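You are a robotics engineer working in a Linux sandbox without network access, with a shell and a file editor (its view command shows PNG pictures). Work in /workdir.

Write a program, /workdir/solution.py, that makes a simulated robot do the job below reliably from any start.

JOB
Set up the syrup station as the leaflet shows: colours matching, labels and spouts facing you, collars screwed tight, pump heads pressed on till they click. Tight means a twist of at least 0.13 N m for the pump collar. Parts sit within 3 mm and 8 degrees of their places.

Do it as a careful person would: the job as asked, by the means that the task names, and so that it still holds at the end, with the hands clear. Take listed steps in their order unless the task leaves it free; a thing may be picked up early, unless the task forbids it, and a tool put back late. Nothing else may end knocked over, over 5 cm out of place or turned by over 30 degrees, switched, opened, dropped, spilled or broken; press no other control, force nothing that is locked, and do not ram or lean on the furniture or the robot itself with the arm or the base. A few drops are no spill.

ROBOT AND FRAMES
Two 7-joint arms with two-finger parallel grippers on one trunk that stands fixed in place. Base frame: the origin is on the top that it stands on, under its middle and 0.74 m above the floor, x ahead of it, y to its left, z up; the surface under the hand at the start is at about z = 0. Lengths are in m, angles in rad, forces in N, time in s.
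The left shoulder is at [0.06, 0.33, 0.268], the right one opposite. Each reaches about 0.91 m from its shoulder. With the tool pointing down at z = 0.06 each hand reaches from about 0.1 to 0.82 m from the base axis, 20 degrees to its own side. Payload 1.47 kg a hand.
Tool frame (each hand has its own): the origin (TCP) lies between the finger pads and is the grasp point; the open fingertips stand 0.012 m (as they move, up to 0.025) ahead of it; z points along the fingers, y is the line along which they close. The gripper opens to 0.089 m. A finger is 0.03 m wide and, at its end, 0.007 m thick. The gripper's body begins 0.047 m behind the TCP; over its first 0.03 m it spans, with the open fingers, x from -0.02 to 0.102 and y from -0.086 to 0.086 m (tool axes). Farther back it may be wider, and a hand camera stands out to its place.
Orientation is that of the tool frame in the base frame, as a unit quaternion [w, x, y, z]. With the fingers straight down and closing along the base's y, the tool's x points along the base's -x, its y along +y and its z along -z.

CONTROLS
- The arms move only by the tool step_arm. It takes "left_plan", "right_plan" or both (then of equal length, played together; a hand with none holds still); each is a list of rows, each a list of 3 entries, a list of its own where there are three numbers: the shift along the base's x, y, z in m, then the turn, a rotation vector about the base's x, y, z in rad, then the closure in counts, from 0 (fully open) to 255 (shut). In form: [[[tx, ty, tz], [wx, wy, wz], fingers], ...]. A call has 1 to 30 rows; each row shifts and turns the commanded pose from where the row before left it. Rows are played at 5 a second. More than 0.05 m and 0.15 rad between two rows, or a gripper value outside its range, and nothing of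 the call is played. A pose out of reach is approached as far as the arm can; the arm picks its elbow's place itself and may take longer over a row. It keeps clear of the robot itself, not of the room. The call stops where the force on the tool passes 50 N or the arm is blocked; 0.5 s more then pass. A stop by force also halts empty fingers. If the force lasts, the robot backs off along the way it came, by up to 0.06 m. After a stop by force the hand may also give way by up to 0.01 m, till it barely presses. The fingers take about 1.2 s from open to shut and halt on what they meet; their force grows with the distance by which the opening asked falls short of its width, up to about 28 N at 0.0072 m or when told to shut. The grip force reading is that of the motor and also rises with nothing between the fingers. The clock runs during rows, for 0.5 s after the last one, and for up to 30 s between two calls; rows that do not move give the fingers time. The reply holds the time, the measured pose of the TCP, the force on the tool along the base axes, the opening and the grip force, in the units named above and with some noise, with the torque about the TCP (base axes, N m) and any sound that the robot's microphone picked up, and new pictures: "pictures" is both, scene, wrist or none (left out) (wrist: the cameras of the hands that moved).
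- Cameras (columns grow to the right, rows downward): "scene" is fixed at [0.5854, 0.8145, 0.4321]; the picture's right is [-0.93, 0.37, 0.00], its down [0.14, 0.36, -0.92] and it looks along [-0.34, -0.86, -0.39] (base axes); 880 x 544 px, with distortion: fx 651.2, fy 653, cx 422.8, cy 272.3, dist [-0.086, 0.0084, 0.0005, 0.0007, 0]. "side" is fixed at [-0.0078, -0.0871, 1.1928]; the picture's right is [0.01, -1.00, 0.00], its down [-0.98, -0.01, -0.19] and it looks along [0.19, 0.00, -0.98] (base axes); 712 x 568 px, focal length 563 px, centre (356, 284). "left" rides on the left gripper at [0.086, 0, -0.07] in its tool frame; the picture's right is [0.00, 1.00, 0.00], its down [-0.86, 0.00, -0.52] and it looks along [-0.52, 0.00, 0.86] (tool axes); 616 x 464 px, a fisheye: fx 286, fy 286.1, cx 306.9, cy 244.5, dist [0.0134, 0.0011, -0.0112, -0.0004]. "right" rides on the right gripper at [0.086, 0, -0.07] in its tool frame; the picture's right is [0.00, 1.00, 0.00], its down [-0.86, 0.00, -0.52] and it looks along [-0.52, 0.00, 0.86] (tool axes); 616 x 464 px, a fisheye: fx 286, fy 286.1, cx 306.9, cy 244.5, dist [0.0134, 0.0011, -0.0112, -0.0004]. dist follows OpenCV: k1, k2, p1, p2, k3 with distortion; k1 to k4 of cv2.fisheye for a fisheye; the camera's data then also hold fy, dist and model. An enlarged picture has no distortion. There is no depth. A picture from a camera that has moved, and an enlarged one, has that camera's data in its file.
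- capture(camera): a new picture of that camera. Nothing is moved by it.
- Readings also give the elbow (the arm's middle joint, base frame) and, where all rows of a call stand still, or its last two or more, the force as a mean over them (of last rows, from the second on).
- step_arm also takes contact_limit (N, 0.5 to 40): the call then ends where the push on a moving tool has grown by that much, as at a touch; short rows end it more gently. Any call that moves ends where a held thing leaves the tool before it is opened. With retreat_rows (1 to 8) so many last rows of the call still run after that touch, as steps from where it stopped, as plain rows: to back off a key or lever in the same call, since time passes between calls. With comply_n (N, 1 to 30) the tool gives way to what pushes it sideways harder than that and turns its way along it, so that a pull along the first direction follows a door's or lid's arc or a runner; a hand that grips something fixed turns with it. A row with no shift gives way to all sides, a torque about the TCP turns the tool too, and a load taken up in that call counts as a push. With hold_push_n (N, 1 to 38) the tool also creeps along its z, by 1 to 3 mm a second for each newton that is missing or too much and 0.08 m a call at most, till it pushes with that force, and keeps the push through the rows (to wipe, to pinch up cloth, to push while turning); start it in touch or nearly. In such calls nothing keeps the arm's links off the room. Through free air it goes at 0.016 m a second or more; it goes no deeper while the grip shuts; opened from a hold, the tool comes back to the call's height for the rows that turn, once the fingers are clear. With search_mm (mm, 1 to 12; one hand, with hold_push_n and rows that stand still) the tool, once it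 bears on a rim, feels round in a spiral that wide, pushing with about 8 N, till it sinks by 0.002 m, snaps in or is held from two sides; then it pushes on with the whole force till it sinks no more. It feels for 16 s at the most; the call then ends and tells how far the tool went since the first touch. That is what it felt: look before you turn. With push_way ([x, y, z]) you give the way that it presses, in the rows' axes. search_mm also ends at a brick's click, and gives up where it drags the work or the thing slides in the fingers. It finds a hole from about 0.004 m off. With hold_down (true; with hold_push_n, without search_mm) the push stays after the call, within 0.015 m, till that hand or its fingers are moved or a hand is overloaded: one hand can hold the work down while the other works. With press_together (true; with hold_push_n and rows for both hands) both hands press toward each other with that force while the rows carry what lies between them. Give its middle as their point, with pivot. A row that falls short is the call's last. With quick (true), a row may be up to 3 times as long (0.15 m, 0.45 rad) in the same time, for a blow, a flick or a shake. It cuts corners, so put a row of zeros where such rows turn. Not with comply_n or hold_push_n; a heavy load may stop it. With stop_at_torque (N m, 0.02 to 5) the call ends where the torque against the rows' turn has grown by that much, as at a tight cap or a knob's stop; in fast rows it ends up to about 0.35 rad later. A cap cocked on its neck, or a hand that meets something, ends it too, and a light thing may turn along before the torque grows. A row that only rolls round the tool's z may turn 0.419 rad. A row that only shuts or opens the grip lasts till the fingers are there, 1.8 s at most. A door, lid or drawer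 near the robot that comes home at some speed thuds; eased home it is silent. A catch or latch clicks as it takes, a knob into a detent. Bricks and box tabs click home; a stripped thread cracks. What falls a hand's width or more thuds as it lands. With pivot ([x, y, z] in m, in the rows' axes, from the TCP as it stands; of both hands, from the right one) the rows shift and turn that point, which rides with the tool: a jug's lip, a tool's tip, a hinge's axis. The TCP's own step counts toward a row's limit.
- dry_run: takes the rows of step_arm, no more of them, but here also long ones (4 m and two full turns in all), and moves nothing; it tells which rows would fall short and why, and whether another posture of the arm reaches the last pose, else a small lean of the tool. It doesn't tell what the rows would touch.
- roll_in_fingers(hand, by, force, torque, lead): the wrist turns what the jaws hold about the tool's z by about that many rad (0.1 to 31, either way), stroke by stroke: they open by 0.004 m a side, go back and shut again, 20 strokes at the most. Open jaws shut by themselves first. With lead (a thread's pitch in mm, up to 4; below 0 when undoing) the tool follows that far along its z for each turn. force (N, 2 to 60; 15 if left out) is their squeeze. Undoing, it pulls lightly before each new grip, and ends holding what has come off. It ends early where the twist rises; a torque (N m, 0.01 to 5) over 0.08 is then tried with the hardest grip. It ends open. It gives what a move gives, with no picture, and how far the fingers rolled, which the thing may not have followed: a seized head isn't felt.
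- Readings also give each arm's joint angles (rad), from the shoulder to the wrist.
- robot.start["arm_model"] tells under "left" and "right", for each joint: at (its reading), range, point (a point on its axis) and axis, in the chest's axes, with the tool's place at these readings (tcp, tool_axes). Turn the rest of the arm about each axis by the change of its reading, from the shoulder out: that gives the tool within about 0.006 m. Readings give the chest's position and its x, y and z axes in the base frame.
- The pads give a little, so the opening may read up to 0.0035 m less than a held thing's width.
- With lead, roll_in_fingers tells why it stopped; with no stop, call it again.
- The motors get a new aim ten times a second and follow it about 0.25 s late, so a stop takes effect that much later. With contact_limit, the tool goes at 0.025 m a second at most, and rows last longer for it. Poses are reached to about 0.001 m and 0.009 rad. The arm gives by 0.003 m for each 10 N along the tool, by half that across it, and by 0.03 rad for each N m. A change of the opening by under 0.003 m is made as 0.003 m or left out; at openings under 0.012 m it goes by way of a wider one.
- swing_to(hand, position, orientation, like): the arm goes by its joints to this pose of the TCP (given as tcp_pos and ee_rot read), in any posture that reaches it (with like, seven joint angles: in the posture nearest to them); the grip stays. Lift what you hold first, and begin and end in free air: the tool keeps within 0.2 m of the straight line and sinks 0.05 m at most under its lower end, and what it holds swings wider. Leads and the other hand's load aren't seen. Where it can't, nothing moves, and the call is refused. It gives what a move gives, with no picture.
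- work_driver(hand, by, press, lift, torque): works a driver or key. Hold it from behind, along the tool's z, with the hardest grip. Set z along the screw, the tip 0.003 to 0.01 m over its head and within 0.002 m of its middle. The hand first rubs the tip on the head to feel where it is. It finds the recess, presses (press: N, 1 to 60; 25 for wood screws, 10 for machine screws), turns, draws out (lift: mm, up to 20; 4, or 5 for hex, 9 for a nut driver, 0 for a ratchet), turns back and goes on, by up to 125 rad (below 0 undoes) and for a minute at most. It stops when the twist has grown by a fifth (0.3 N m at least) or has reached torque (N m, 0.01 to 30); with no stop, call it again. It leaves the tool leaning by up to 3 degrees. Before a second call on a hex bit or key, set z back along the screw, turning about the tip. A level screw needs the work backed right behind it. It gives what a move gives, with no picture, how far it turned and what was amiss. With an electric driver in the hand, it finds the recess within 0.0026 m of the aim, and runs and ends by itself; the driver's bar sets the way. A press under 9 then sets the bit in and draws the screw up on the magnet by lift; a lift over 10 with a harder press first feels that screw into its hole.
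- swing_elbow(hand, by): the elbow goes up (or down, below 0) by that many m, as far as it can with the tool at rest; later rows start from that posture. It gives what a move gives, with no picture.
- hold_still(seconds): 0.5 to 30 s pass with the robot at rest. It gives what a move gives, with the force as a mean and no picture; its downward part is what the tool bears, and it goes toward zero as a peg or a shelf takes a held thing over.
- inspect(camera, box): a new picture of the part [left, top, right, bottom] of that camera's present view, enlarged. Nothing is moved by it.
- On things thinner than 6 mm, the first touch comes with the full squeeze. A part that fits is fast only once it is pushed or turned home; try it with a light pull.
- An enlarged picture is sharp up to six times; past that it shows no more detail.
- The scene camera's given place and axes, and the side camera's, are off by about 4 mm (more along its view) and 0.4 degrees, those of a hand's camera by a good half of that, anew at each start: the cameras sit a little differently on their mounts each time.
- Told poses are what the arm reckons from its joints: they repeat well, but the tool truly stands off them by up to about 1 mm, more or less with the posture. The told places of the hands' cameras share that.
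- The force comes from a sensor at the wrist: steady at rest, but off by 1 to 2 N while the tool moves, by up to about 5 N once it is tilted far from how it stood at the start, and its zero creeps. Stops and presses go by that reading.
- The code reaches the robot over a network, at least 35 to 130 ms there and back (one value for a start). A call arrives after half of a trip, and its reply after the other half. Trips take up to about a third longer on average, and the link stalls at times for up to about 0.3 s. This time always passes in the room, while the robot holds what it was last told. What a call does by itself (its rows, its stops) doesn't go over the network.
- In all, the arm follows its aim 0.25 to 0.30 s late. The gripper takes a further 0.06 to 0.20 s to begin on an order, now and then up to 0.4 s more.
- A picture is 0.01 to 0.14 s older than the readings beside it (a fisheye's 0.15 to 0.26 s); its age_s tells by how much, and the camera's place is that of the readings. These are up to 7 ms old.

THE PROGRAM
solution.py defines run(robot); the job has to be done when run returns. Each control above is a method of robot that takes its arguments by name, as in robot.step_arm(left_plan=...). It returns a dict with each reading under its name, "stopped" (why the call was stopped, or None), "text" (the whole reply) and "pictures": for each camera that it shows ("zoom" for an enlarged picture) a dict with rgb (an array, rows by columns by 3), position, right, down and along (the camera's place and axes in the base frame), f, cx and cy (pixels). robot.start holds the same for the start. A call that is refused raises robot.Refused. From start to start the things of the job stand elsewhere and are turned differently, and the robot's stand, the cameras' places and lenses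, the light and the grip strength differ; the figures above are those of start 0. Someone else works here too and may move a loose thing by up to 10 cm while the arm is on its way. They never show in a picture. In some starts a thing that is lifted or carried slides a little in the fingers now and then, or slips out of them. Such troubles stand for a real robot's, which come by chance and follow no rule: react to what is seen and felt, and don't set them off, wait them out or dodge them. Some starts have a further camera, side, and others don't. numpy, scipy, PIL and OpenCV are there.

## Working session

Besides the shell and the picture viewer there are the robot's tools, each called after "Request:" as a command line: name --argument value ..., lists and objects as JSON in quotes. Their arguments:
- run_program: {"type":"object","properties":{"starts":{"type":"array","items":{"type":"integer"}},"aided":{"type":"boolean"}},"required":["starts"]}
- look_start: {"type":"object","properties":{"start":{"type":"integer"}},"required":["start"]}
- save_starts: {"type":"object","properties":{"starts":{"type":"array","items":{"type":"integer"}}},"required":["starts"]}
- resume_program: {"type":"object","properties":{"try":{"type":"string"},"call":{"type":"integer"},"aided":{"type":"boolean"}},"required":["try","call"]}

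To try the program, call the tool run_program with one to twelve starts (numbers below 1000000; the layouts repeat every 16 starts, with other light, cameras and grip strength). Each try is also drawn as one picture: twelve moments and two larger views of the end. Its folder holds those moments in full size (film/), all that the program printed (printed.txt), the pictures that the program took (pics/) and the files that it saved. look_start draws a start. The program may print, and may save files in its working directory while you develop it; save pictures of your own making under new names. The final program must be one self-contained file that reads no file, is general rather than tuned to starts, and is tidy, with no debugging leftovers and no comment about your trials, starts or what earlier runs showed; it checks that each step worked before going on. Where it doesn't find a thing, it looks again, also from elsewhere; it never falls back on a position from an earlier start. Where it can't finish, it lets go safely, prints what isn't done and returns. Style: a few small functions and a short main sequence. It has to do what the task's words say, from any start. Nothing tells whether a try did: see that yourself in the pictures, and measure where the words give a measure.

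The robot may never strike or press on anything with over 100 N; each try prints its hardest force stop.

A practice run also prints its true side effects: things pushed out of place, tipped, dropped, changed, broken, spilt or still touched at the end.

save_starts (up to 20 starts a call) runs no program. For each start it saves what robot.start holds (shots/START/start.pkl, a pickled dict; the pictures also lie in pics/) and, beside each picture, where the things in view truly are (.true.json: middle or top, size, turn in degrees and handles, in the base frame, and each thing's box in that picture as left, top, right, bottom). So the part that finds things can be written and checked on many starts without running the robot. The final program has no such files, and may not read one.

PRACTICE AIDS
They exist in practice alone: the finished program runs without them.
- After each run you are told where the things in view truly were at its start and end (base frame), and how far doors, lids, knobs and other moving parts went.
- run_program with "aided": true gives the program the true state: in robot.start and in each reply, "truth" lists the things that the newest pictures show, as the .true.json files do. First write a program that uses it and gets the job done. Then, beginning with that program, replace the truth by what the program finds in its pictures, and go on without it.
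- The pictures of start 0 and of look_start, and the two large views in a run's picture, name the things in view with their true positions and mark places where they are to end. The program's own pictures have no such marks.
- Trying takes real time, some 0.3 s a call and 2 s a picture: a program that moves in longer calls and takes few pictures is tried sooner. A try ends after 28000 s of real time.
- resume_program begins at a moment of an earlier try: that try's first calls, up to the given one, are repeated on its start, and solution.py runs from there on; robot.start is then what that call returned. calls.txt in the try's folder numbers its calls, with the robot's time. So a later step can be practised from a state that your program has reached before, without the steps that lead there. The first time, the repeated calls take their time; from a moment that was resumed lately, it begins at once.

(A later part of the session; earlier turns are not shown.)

View /workdir/dev/t.png

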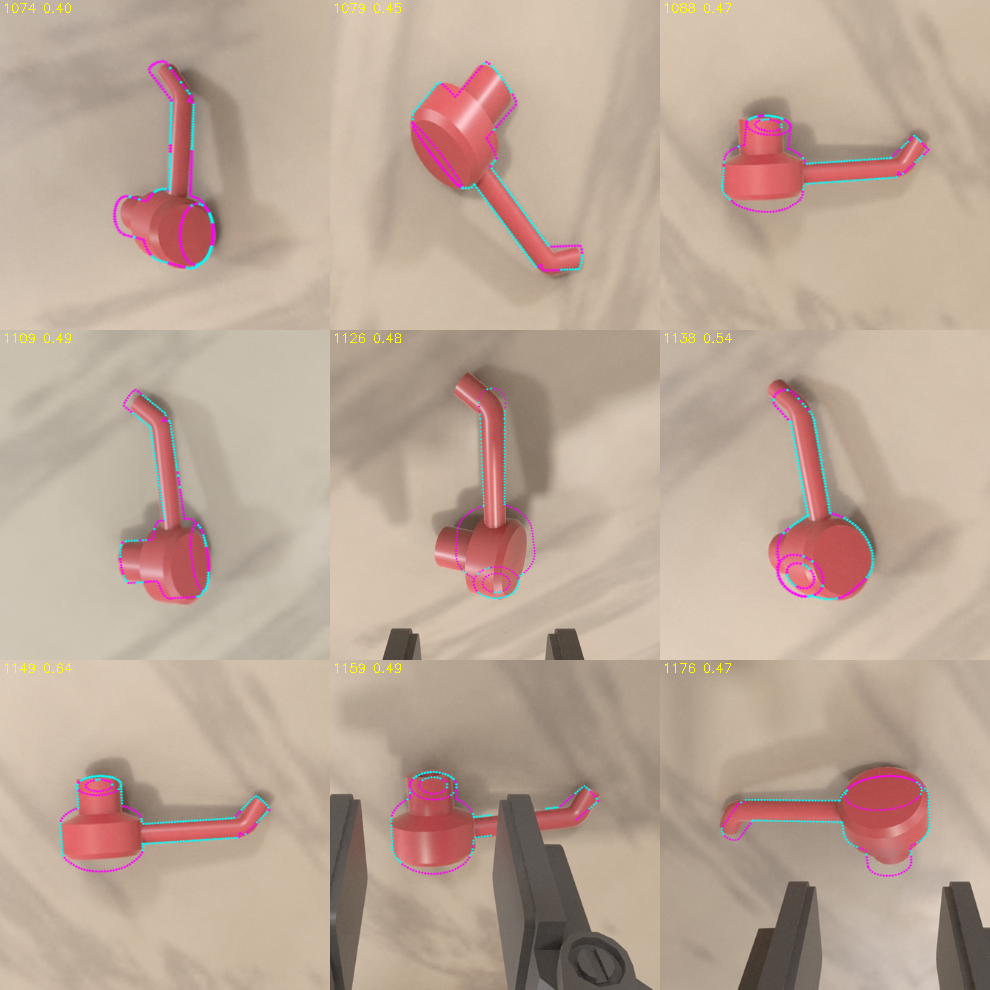

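```bash
. /workdir/dev/env; cd /workdir; wc -l src/*.py; ls dev runs 2>/dev/null | head -80
```

```text
  152 src/1_geometry.py
  174 src/2_arm.py
  134 src/3_things.py
  198 src/4_view.py
  179 src/5_scene.py
  278 src/6_finding.py
  162 src/7_plan.py
  276 src/8_handling.py
   80 src/9_main.py
 1633 total
dev:
bench.py
build.sh
common.py
data.py
ed.py
env
fake.py
fitrack.py
harness.py
layouts.pkl
lg
lib0.py
lib1.py
logs.py
m0.png
m1.png
m2.png
m3.png
mk_layouts.py
model14.py
plan.py
resume.py
sim.py
t.png
t_big.py
t_big2.py
t_fit.py
t_label.py
t_leaf.py
t_load.py
t_plan.py
t_probe.py
t_scan.py
t_shape.py
t_sheet.py
t_spots.py
t_survey.py
t_swing.py
t_tumble.py
viz.py

runs:
002_start1
003_start0
004_start0
004_start4
005_start0
006_start14
007_start14
008_start14
009_start14
010_start14
011_start14
012_start13
013_start16
013_start17
013_start18
013_start19
014_start16
014_start17
014_start18
014_start19
014_start20
014_start21
014_start22
014_start23
014_start24
014_start26
014_start27
014_start29
015_start0
015_start14
015_start3
016_start0
017_start0
017_start1
017_start14
017_start3
018_start0
```

```bash
. /workdir/dev/env; cd /workdir; cat src/1_*.py src/2_*.py src/3_*.py
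```

```text
"""Sets up the syrup station: pan, grate, bottles, pumps, collars and heads, in the leaflet's order.

Poses are 4 x 4 matrices in the base frame. A part's own frame has its origin under its middle and,
once it is in its place, the rack's axes: x to the back, y to the left, z up.
"""
from collections import namedtuple
from contextlib import suppress
from functools import cache, cached_property
from itertools import islice, pairwise, product

import cv2
import numpy as np
from scipy.ndimage import gaussian_filter, maximum_filter
from scipy.sparse.csgraph import dijkstra
from scipy.spatial import ConvexHull
from scipy.spatial.transform import Rotation


class Failed(Exception):
    """A step did not work, but may be tried again."""


class Stuck(Exception):
    """The job can't be finished."""


# ---------------------------------------------------------------- geometry

FAR = 0.045  # a gap that needs no closer look


def pose(x=0.0, y=0.0, z=0.0, yaw=0.0, pitch=0.0, roll=0.0):
    T = np.eye(4)
    if yaw or pitch or roll:
        T[:3, :3] = Rotation.from_euler("ZYX", [yaw, pitch, roll]).as_matrix()
    T[:3, 3] = x, y, z
    return T


def nudge(step):
    """The pose that shifts by step[:3] and turns by the rotation vector step[3:]."""
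    T = np.eye(4)
    T[:3, :3] = Rotation.from_rotvec(step[3:]).as_matrix()
    T[:3, 3] = step[:3]
    return T


def downward(x, y, z, yaw, pitch=0.0):
    """A tool pose with the fingers down and the camera looking along yaw; pitch tips the fingers that way."""
    return pose(x, y, z, yaw, np.pi - pitch)


def raised(T, height):
    return pose(z=height) @ T


def heading(T):
    return np.arctan2(T[1, 0], T[0, 0])


def apply(T, points):
    return points @ np.swapaxes(T[..., :3, :3], -1, -2) + T[..., None, :3, 3]


inverse = np.linalg.inv
norm = np.linalg.norm


def misfit(A, B, distance, angle):
    """Whether two poses lie further apart than this."""
    return norm(A[:3, 3] - B[:3, 3]) > distance or Rotation.from_matrix(A[:3, :3].T @ B[:3, :3]).magnitude() > angle


class Solid:
    """A box between two corners (mm) with its upright edges rounded off. Its profile gives heights and insets there."""

    def __init__(self, low, high, radius=0, at=np.eye(4), profile=None):
        self.low, self.high, self.radius, self.at = np.array(low, float), np.array(high, float), radius, at
        self.profile = profile or [(low[2], 0), (high[2], 0)]
        self.half = (self.high - self.low) / 2000
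        self.frame = at @ pose(*(self.low + self.high) / 2000)
        self.bounds = self.frame[:3, 3] + np.outer([-1, 1], np.abs(self.frame[:3, :3]) @ self.half)

    def moved(self, T):
        return Solid(self.low, self.high, self.radius, T @ self.at, self.profile)

    def grown(self, margin):
        return Solid(self.low - margin, self.high + margin, self.radius, self.at)

    def local(self, points):
        return (points - self.frame[:3, 3]) @ self.frame[:3, :3]

    def distance(self, points):
        radius = self.radius / 1000
        x, y, z = np.moveaxis(np.abs(self.local(points)) - self.half + [radius, radius, 0], -1, 0)
        side = np.hypot(np.maximum(x, 0), np.maximum(y, 0)) + np.minimum(np.maximum(x, y), 0) - radius
        return np.hypot(np.maximum(side, 0), np.maximum(z, 0)) + np.minimum(np.maximum(side, z), 0)

    def hides(self, points, eye):
        """Which of the points lie in or behind it, seen from the eye."""
        start = self.local(eye)
        ray = self.local(points) - start + 1e-12
        a, b = (-self.half - start) / ray, (self.half - start) / ray
        enter, leave = np.minimum(a, b).max(-1), np.maximum(a, b).min(-1)
        return (enter < leave) & (enter < 1) & (leave > 0)

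    def ring(self, height, inset=0):
        """Points round it at this height (mm), anticlockwise and this far in from its sides."""
        radius = max(self.radius - inset, 0.01) / 1000
        angles = np.pi / 2 * (np.arange(4)[:, None] + np.linspace(0.02, 0.98, 12 if self.radius else 1)).ravel()
        ways = np.c_[np.cos(angles), np.sin(angles)]
        flat = np.sign(ways) * (self.half[:2] - inset / 1000 - radius) + radius * ways
        return apply(self.frame, np.c_[flat, np.full(len(flat), (height - self.low[2]) / 1000 - self.half[2])])

    def corners(self):
        return np.vstack([self.ring(*level) for level in self.profile])

    def skin(self, spacing=0.012):
        """Points spread over its surface."""
        axes = [np.linspace(-h, h, int(np.ceil(2 * h / spacing)) + 1) for h in self.half]
        grid = np.array(list(product(*axes)))
        grid = grid[np.isclose(np.abs(grid), self.half).any(1)]
        core = np.clip(grid[:, :2], self.radius / 1000 - self.half[:2], self.half[:2] - self.radius / 1000)
        bulge = grid[:, :2] - core
        grid[:, :2] = core + bulge * np.minimum(1, self.radius / 1000 / (norm(bulge, axis=1, keepdims=True) + 1e-12))
        return apply(self.frame, grid)


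def block(x, y, bottom, top, radius=0, at=np.eye(4), profile=None):
    return Solid((-x, -y, bottom), (x, y, top), radius, at, profile)


def cylinder(radius, bottom, top, at=np.eye(4), bevel=0):
    return block(radius, radius, bottom, top, radius, at, [(bottom, 0), (top - bevel, 0), (top, bevel)])


def gaps(clouds, solids, radii=0.0):
    """How far each cloud of points (or balls) keeps from each solid: a row for each cloud, FAR at most."""
    low, high = clouds.min(1) - np.max(radii) - FAR, clouds.max(1) + np.max(radii) + FAR
    bounds = np.array([solid.bounds for solid in solids])
    near = ((low[:, None] < bounds[:, 1]) & (high[:, None] > bounds[:, 0])).all(2)
    table = np.full(near.shape, FAR)
    for column in np.flatnonzero(near.any(0)):
        table[near[:, column], column] = (solids[column].distance(clouds[near[:, column]]) - radii).min(1)
    return np.minimum(table, FAR)


def gap(points, solids):
    """The distance from each point to the nearest solid."""
    return np.min([solid.distance(points) for solid in solids], 0)




# ---------------------------------------------------------------- arms

OPEN = 0.0888
SHOULDERS = {"left": np.array([0.06, 0.33]), "right": np.array([0.06, -0.33])}
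MAST = [cylinder(48, 0, 90), Solid((-90, -28, 88), (78, 28, 115)), cylinder(20, 0, 900, pose(z=0.1, pitch=-0.25))]
COLUMNS = [cylinder(*size, pose(*at)) for at in SHOULDERS.values() for size in ((64, 0, 9), (50, 0, 170), (62, 170, 330))]
PLUGS = [Solid((-95, -30, 0), (-40, 30, 60), 10, pose(*at)) for at in SHOULDERS.values()]
TRUNK = MAST + COLUMNS + PLUGS
BARRED = [cylinder(*size, pose(*at)) for at in SHOULDERS.values() for size in ((71, 0, 170), (77, 170, 330))]  # to the hands
# Balls that cover an arm: the joint that each lies by, two joint axes, how far it lies along these, and its radius (mm).
BALLS = np.array([(1, 1, 2, *ball) for ball in ((65, 0, 60), (70, 60, 55), (55, 120, 55), (0, 160, 60), (0, 230, 55))]
                 + [(3, 3, 4, *ball) for ball in ((0, 0, 80), (-65, 0, 55))]
                 + [(5, 3, 4, *ball) for ball in ((-65, -290, 55), (-45, -240, 55), (0, -230, 55), (0, -175, 50))]
                 + [(5, 5, 4, *ball) for ball in ((-35, -125, 45), (-75, -70, 40), (-70, 0, 48), (0, 0, 52))]
                 + [(6, 5, 6, *ball) for ball in ((0, -115, 52), (0, -60, 48), (0, -10, 44))])


def fingertip(width):
    """How far the fingertips stand ahead of the TCP at this opening."""
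    return np.interp(width, [0, 0.028, 0.052, 0.07, OPEN], [0.025, 0.0245, 0.022, 0.018, 0.012])


def hand_solids(width):
    """The gripper in the tool frame: four finger pieces, then linkage, body and camera."""
    w, tip = width * 500, fingertip(width) * 1000
    fingers = [Solid((-15, min(s * w, s * (w + thick)), tip - back), (15, max(s * w, s * (w + thick)), tip - front))
               for s in (-1, 1) for thick, back, front in ((7, 12.5, 0), (12.5, 52, 12.5))]
    links = [Solid((-12, min(s * w, s * (w + 28)), tip - 68), (12, max(s * w, s * (w + 28)), tip - 52)) for s in (-1, 1)]
    return fingers + links + [Solid((-8, -55 - 0.7 * w, tip - 100), (8, 55 + 0.7 * w, tip - 68)),
                              Solid((-29, -52, -150), (29, 52, -47), 15), Solid((-60, -20, -135), (-29, 20, -88)),
                              Solid((29, -6, -140), (72, 6, -100)), Solid((72, -17, -107), (110, 17, -58))]


@cache
def hand_skin(width):
    return np.vstack([solid.skin(0.006 if index < 4 else 0.015) for index, solid in enumerate(hand_solids(width))])


class Arm:
    """One arm: its kinematics and its moves."""

    def __init__(self, robot, side):
        self.robot, self.side = robot, side
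        model = {key: np.array(value) for key, value in robot.start["arm_model"][side].items()}
        self.zero, self.limits, self.axes = model["at"], model["range"], model["axis"]
        self.points = model["point"] + robot.start["chest position"]
        self.home = np.eye(4)
        self.home[:3] = np.c_[model["tool_axes"].T, model["tcp"] + robot.start["chest position"]]
        self.twists = np.zeros((7, 4, 4))
        self.twists[:, :3, :3] = np.cross(np.eye(3), self.axes[:, None])
        self.twists[:, :3, 3] = np.cross(self.points, self.axes)
        self.closure, self.way_out = 0, None
        self.load, self.rest, self.patience = None, None, 0  # what it holds, how that lay, and the setbacks it may have
        self.grasp = self.first_grasp = None  # the pose of the load in the tool frame: now, and when it was taken
        self.read(robot.start)
        self.aim = self.tool
        self.lens = robot.start["pictures"][side]
        self.mount = inverse(self.tool) @ camera_pose(self.lens)
        self.mount_error = np.eye(4)

    def forward(self, joints):
        """Tool poses, joint places and joint axes for rows of joint angles."""
        T, places, axes = np.tile(np.eye(4), (len(joints), 1, 1)), [], []
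        for twist, point, axis, angle in zip(self.twists, self.points, self.axes, (joints - self.zero).T):
            places.append(T[:, :3, :3] @ point + T[:, :3, 3])
            axes.append(T[:, :3, :3] @ axis)
            angle = angle[:, None, None]
            T = T @ (np.eye(4) + np.sin(angle) * twist + (1 - np.cos(angle)) * (twist @ twist))
        return T @ self.home, np.stack(places, 1), np.stack(axes, 1)

    def posture(self, tools, swivel):
        """Rough joint angles for these tool poses, with the elbow up and swung aside by the swivel."""
        joints = np.tile([0, 0, swivel, 1.9, 0, 1.2, 0], (len(tools), 1))
        x, y = (tools[:, :2, 3] - SHOULDERS[self.side]).T
        joints[:, 0] = np.arctan2(y, x) * np.sign(self.axes[0, 2]) - swivel
        turn = inverse(self.forward(joints)[0]) @ tools
        roll = np.arctan2(turn[:, 1, 0] - turn[:, 0, 1], turn[:, 0, 0] + turn[:, 1, 1])
        joints[:, 6] = roll * np.sign(self.axes[6] @ self.home[:3, 2])
        return joints

    def solve(self, tools, joints):
        """Joint angles for tool poses, near the given ones, and how far they keep from their ends (-1: out of reach)."""
        joints = joints.copy()
        for _ in range(20):
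            T, places, axes = self.forward(joints)
            error = np.c_[tools[:, :3, 3] - T[:, :3, 3], 0.15 * np.cross(T[:, :3, :3], tools[:, :3, :3], axis=1).sum(2)]
            J = np.concatenate([np.cross(axes, T[:, None, :3, 3] - places), 0.3 * axes], 2)
            J[:, 2] = 0
            step = (J @ np.linalg.solve(J.swapaxes(1, 2) @ J + 1e-4 * np.eye(6), error[..., None]))[..., 0]
            joints += step / np.maximum(1, np.abs(step).max(1, keepdims=True) / 0.4)
        joints[:, 6] = (joints[:, 6] + np.pi) % (2 * np.pi) - np.pi
        slack = np.minimum(joints - self.limits[:, 0], self.limits[:, 1] - joints)
        slack[:, 3] = np.minimum(slack[:, 3], joints[:, 3] - 0.55)  # the elbow is straight a little below this
        return joints, np.where(norm(error, axis=1) < 3e-4, slack.min(1), -1)

    def balls(self, joints):
        """The centres of the balls that cover the links, for rows of joint angles."""
        _, places, axes = self.forward(joints)
        joint, across, along = BALLS[:, :3].T
        shifts = BALLS[:, 3:4] * axes[:, across] + BALLS[:, 4:5] * axes[:, along]
        return places[:, joint] + np.sign(self.axes[0, 2]) * shifts / 1000

    def links(self, joints, margin=0):
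        return [block(radius, radius, -radius, radius, radius, pose(*point))
                for point, radius in zip(self.balls(joints[None])[0], BALLS[:, 5] + margin)]

    def body(self, joints, margin=0):
        tool = self.forward(joints[None])[0][0]
        return [solid.moved(tool).grown(margin / 2) for solid in hand_solids(self.width)] + self.links(joints, margin)

    def link_gaps(self, joints, obstacles):
        """How far the links keep from each obstacle, for rows of joint angles."""
        return gaps(self.balls(joints)[:, 4:], obstacles, BALLS[4:, 5] / 1000)

    def gaps(self, joints, skin, obstacles):
        """How far the links and these points on the tool keep from each obstacle, for rows of joint angles."""
        return np.minimum(gaps(apply(self.forward(joints)[0], skin), obstacles), self.link_gaps(joints, obstacles))

    def read(self, reply):
        self.tool = np.eye(4)
        self.tool[:3, :3] = Rotation.from_quat(np.roll(reply[f"{self.side}_ee_rot"], -1)).as_matrix()
        self.tool[:3, 3] = reply[f"{self.side}_tcp_pos"]
        self.joints = np.array(reply[f"{self.side}_joint angles"])
        self.width = reply[f"{self.side}_gripper_width"]
        self.force = np.array(reply[f"{self.side}_contact_force"])
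        if self.load:
            self.load.pose = self.tool @ self.grasp
        return reply

    def rows_between(self, start, target, step):
        shift = target[:3, 3] - start[:3, 3]
        spin = Rotation.from_matrix(target[:3, :3] @ start[:3, :3].T).as_rotvec()
        count = max(1, int(np.ceil(max(norm(shift), norm(spin) / 4) / step)))
        return [[(shift / count).tolist(), (spin / count).tolist(), self.closure]] * count

    def play(self, rows, **options):
        return self.read(self.robot.step_arm(**{f"{self.side}_plan": rows}, **options))

    def move(self, target, step=0.03, **options):
        """Goes straight to the pose, step metres a row. Tells whether it got there."""
        rows = self.rows_between(self.aim, target, step)
        for first in range(0, len(rows), 30):
            reply = self.play(rows[first:first + 30], **options)
            if reply["stopped"] or "out of reach" in reply["text"]:
                self.aim = self.tool
                return False
        self.aim = target
        return True

    def swing(self, joints):
        target = self.forward(joints[None])[0][0]
        reply = self.read(self.robot.swing_to(
            hand=self.side, position=target[:3, 3].tolist(), like=joints.tolist(),
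            orientation=np.roll(Rotation.from_matrix(target[:3, :3]).as_quat(), 1).tolist()))
        self.aim = self.tool if reply["stopped"] else target
        if reply["stopped"]:
            raise Failed(f"the {self.side} arm was stopped on its way: {reply['stopped']}")

    def jaws(self, width):
        self.closure = int(np.clip(round(255 * (1 - width / OPEN)), 0, 255))
        self.play([[[0, 0, 0], [0, 0, 0], self.closure]])

    def push(self, force, rows=1, **options):
        """Creeps down till the tool bears with this force."""
        reply = self.play([[[0, 0, 0], [0, 0, 0], self.closure]] * rows, hold_push_n=force, push_way=[0, 0, -1], **options)
        self.aim = self.tool
        return reply

    def settle(self):
        self.read(self.robot.hold_still(seconds=0.5))


# ---------------------------------------------------------------- the things of the job

COLOURS = ("red", "green", "yellow")
POCKETS = [pose(0.0353, y, 0.010) for y in (0.088, 0, -0.088)]
RECESS = pose(-0.044, 0, 0.010)
HOLDERS = [pose(0.0655, y, 0.100) for y in (0.075, 0, -0.075)]
SHAPES = {
    "rack": [block(78, 140, 0, 16), Solid((-8, -140, 0), (78, 140, 42))],
    "stand": [block(87.5, 110, 0, 10), Solid((47, -110, 10), (84, 110, 100))]
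    + [cylinder(3, 10, 19, pose(-0.031, y)) for y in (-0.075, 0, 0.075)],
    "leaflet": [block(1, 210, 8, 306, at=pose(-0.101, pitch=0.524)),
                Solid((-50, -210, 0), (97, 210, 85)), Solid((2, -210, 0), (70, 210, 175))],
    "pan": [block(26, 120, 0, 2)] + [block(1.4, 120, 0, 15.7, at=pose(x)) for x in (-0.0245, 0.0245)]
    + [block(26, 1.4, 0, 15.7, at=pose(y=y)) for y in (-0.1185, 0.1185)],
    "grate": [block(22, 116, 15, 20)] + [block(2, 116, 0, 20, at=pose(x)) for x in (-0.02, 0.02)],
    "bottle": [block(28, 28, 0, 103.5, 8, profile=[(0, 2), (2.5, 0), (86, 0), (92, 2), (103.5, 14.5)]), cylinder(13.3, 103.5, 122)],
    "pump": [cylinder(13.5, 0, 4), cylinder(9, 4, 18), cylinder(6.2, 18, 29), cylinder(4.5, 29, 39, bevel=1.3),
             cylinder(8.3, -39, 0), cylinder(3, -88, -39)],
    "collar": [cylinder(17.75, 0, 17, bevel=2.2)],
    "head": [cylinder(14, 14, 27, bevel=2), cylinder(7.5, 0, 14), cylinder(3.5, 12, 48, pose(z=0.0198, pitch=-np.pi / 2)),
             cylinder(3.5, 0, 12.5, pose(-0.048, 0, 0.0198, pitch=-2.39))],
}
OUTLINED = {"rack": 2, "stand": 2, "leaflet": 1, "pan": 0, "grate": 0, "bottle": 1, "pump": 6, "collar": 1, "head": 4}
HOLE = np.diag([1.0, -1, 1, 1])  # turns a rim inside out
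UNDER = pose(roll=np.pi)  # puts a rim on the underside
RIMS = {
    "rack": [block(29.1, 29.1, 0, 32, at=pocket) for pocket in POCKETS] + [block(27, 121.6, 0, 6, at=RECESS), SHAPES["rack"][1]],
    "pan": [block(25.8, 119.8, 0, 15.7, 3), block(25.8, 119.8, -1, 0, 3, UNDER)],
    "grate": [block(22, 116, 0, 20), block(22, 116, -1, 0, at=UNDER)]
    + [block(18, 4, 0, 20, at=pose(y=y) @ HOLE) for y in (-0.106, -0.092, 0.092, 0.106)],
    "bottle": [cylinder(13.5, 0, 122), cylinder(9.2, 0, 122)] * 2,  # the lip counts double: the glass has faint edges
    "pump": SHAPES["pump"][:4],
    "collar": [cylinder(9.7, 0, 17), cylinder(14.5, -1, 0, UNDER)],
    "head": [cylinder(12, 0, 27), cylinder(7.5, -1, 0, UNDER), cylinder(4.5, -1, 0, UNDER)],
}
ROUND, TRAYS = ("pump", "collar"), ("pan", "grate")
SYMMETRY = {"pan": 2, "grate": 2, "bottle": 4, "pump": 12, "collar": 12}
TONES = {"rack": "wood", "stand": "wood", "leaflet": "white", "pan": "cool", "grate": "cool", "pump": "white", "collar": "dark"}

# A hold: the part's width, the openings before and after, the fingertips' height on the part, the hand's turns,
# the places on it (ahead of and aside from its middle), and how far above its final place the part is let go.
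Hold = namedtuple("Hold", "width opening release tips yaws places spare", defaults=(range(0, 360, 30), [(0, 0)], 0))
ALONG = (-0.018, -0.045, -0.075, 0.03, 0.07)  # behind a tray's middle, the camera has its near end in view
HOLDS = {
    "pan": Hold(0.003, 0.024, 0.016, 0.0055, (90, 270), list(product(ALONG, (-0.0245, 0.0245))), 0.0055),
    "grate": Hold(0.044, 0.0525, 0.049, 0.009, (90, 270), list(product(ALONG, [0])), 0.0105),
    "bottle": Hold(0.056, 0.078, 0.064, 0.066, (0, 90, 180, 270)),
    "pump": Hold(0.018, 0.036, 0.028, 0.006),
    "collar": Hold(0.0355, 0.054, 0.045, 0.0035, range(0, 360, 15), spare=0.006),
    "head": Hold(0.028, 0.046, 0.038, 0.014, (0, 180, 20, 160, 200, 340), spare=0.0095),
}
# A way to rest: the part's pose over a point on the table, and the hold from above. Apart from the upright one,
# these holds leave room for the other hand to take the part over.
Rest = namedtuple("Rest", "pose hold")
OFF_MIDDLE = (90, 270), [(ahead, 0) for ahead in (-0.025, 0.025, -0.06, 0.06)]
TUMBLED = {
    "pan": [Rest(pose(z=0.0157) @ UNDER, Hold(0.052, 0.07, 0.066, 0.0035, *OFF_MIDDLE))],
    "grate": [Rest(pose(z=0.02) @ UNDER, Hold(0.044, 0.062, 0.058, 0.005, *OFF_MIDDLE)),
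              Rest(pose(-0.01, 0, 0.022, pitch=np.pi / 2), Hold(0.02, 0.04, 0.036, 0.028, *OFF_MIDDLE))],
    "bottle": [Rest(pose(-0.046, 0, 0.028, pitch=np.pi / 2), Hold(0.056, 0.078, 0.07, 0.018, (0, 180)))],
    "pump": [Rest(pose(0.02, 0, 0.0135, pitch=1.45), Hold(0.0166, 0.036, 0.03, 0.0035, (0, 180)))],
    "collar": [Rest(pose(z=0.017) @ UNDER, Hold(0.0355, 0.054, 0.05, 0.005)),
               Rest(pose(-0.0085, 0, 0.01775, pitch=np.pi / 2), Hold(0.0355, 0.054, 0.05, 0.008, (0, 180)))],
    "head": [Rest(pose(z=0.027) @ UNDER, Hold(0.015, 0.034, 0.03, 0.0175))]
    + [Rest(pose(0.004, 0, 0.014, pitch=np.pi / 2) @ pose(yaw=yaw), Hold(0.015, 0.034, 0.03, 0.005, (0, 180))) for yaw in (1.75, -1.75)],
}
RESTS = {kind: [Rest(np.eye(4), HOLDS.get(kind)), *TUMBLED.get(kind, ())] for kind in SHAPES}
FACES = [0, np.pi / 2, np.pi, -np.pi / 2]


class Thing:
    """A thing of the job. A part belongs at the pose seat in the frame of its base."""

    def __init__(self, kind, base=None, seat=None, colour=None):
        self.kind, self.base, self.seat, self.colour = kind, base, seat, colour
        self.tone = colour or TONES[kind]
        self.pose, self.found, self.placed, self.done, self.setbacks = None, False, False, False, 0
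        self.share = 0  # how much of its outline was found when it was last measured
        self.upset = False  # whether it may have fallen over
        self.faces = {}  # while a bottle's label is not known: for the turn of each face, the evidence that it bears it

    def __str__(self):
        return f"{self.colour} {self.kind}" if self.colour else self.kind

    def solids(self):
        return [] if self.pose is None else [solid.moved(self.pose) for solid in SHAPES[self.kind]]

    def skin(self):
        return apply(self.pose, skin_of(self.kind))

    def goal(self):
        return self.base.pose @ self.seat

    def loose(self):
        """Its pose when it is in its place, but not yet made fast."""
        return raised(self.goal(), {"collar": 0.006, "head": 0.0045}.get(self.kind, 0))

    def bases(self):
        return [self.base, *self.base.bases()] if self.base else []

    def landmark(self):
        """The thing that is measured to tell where this one is: for a tray in its place, the rack."""
        return self.bases()[-1] if self.placed and self.kind in TRAYS else self

    def is_seat(self, T):
        """Whether the pose T lies at the part's place, however it is turned."""
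        offset = T[:3, 3] - self.goal()[:3, 3] if self.base and self.base.found else np.ones(3)
        return norm(offset[:2]) < (0.0045 if self.kind in (*TRAYS, "bottle") else 0.008) and abs(offset[2]) < 0.012 and upright(T)

    def sits(self):
        """Whether the part is in its place and turned as it should be."""
        askew = min(abs(heading(inverse(self.goal() @ turn) @ self.pose)) for turn in turns(self.kind))
        return self.placed and (askew < 0.1 or self.kind in ROUND)


def upright(T):
    return T[2, 2] > 0.7


def rest_of(kind, T):
    return max(RESTS[kind], key=lambda rest: rest.pose[2, :3] @ T[2, :3])


@cache
def skin_of(kind):
    return np.vstack([solid.skin() for solid in SHAPES[kind]])


def turns(kind):
    """The turns about its upright axis that leave a part the same."""
    count = 1 if kind == "bottle" else SYMMETRY.get(kind, 1)
    return [pose(yaw=yaw) for yaw in np.arange(count) * 2 * np.pi / count]
```

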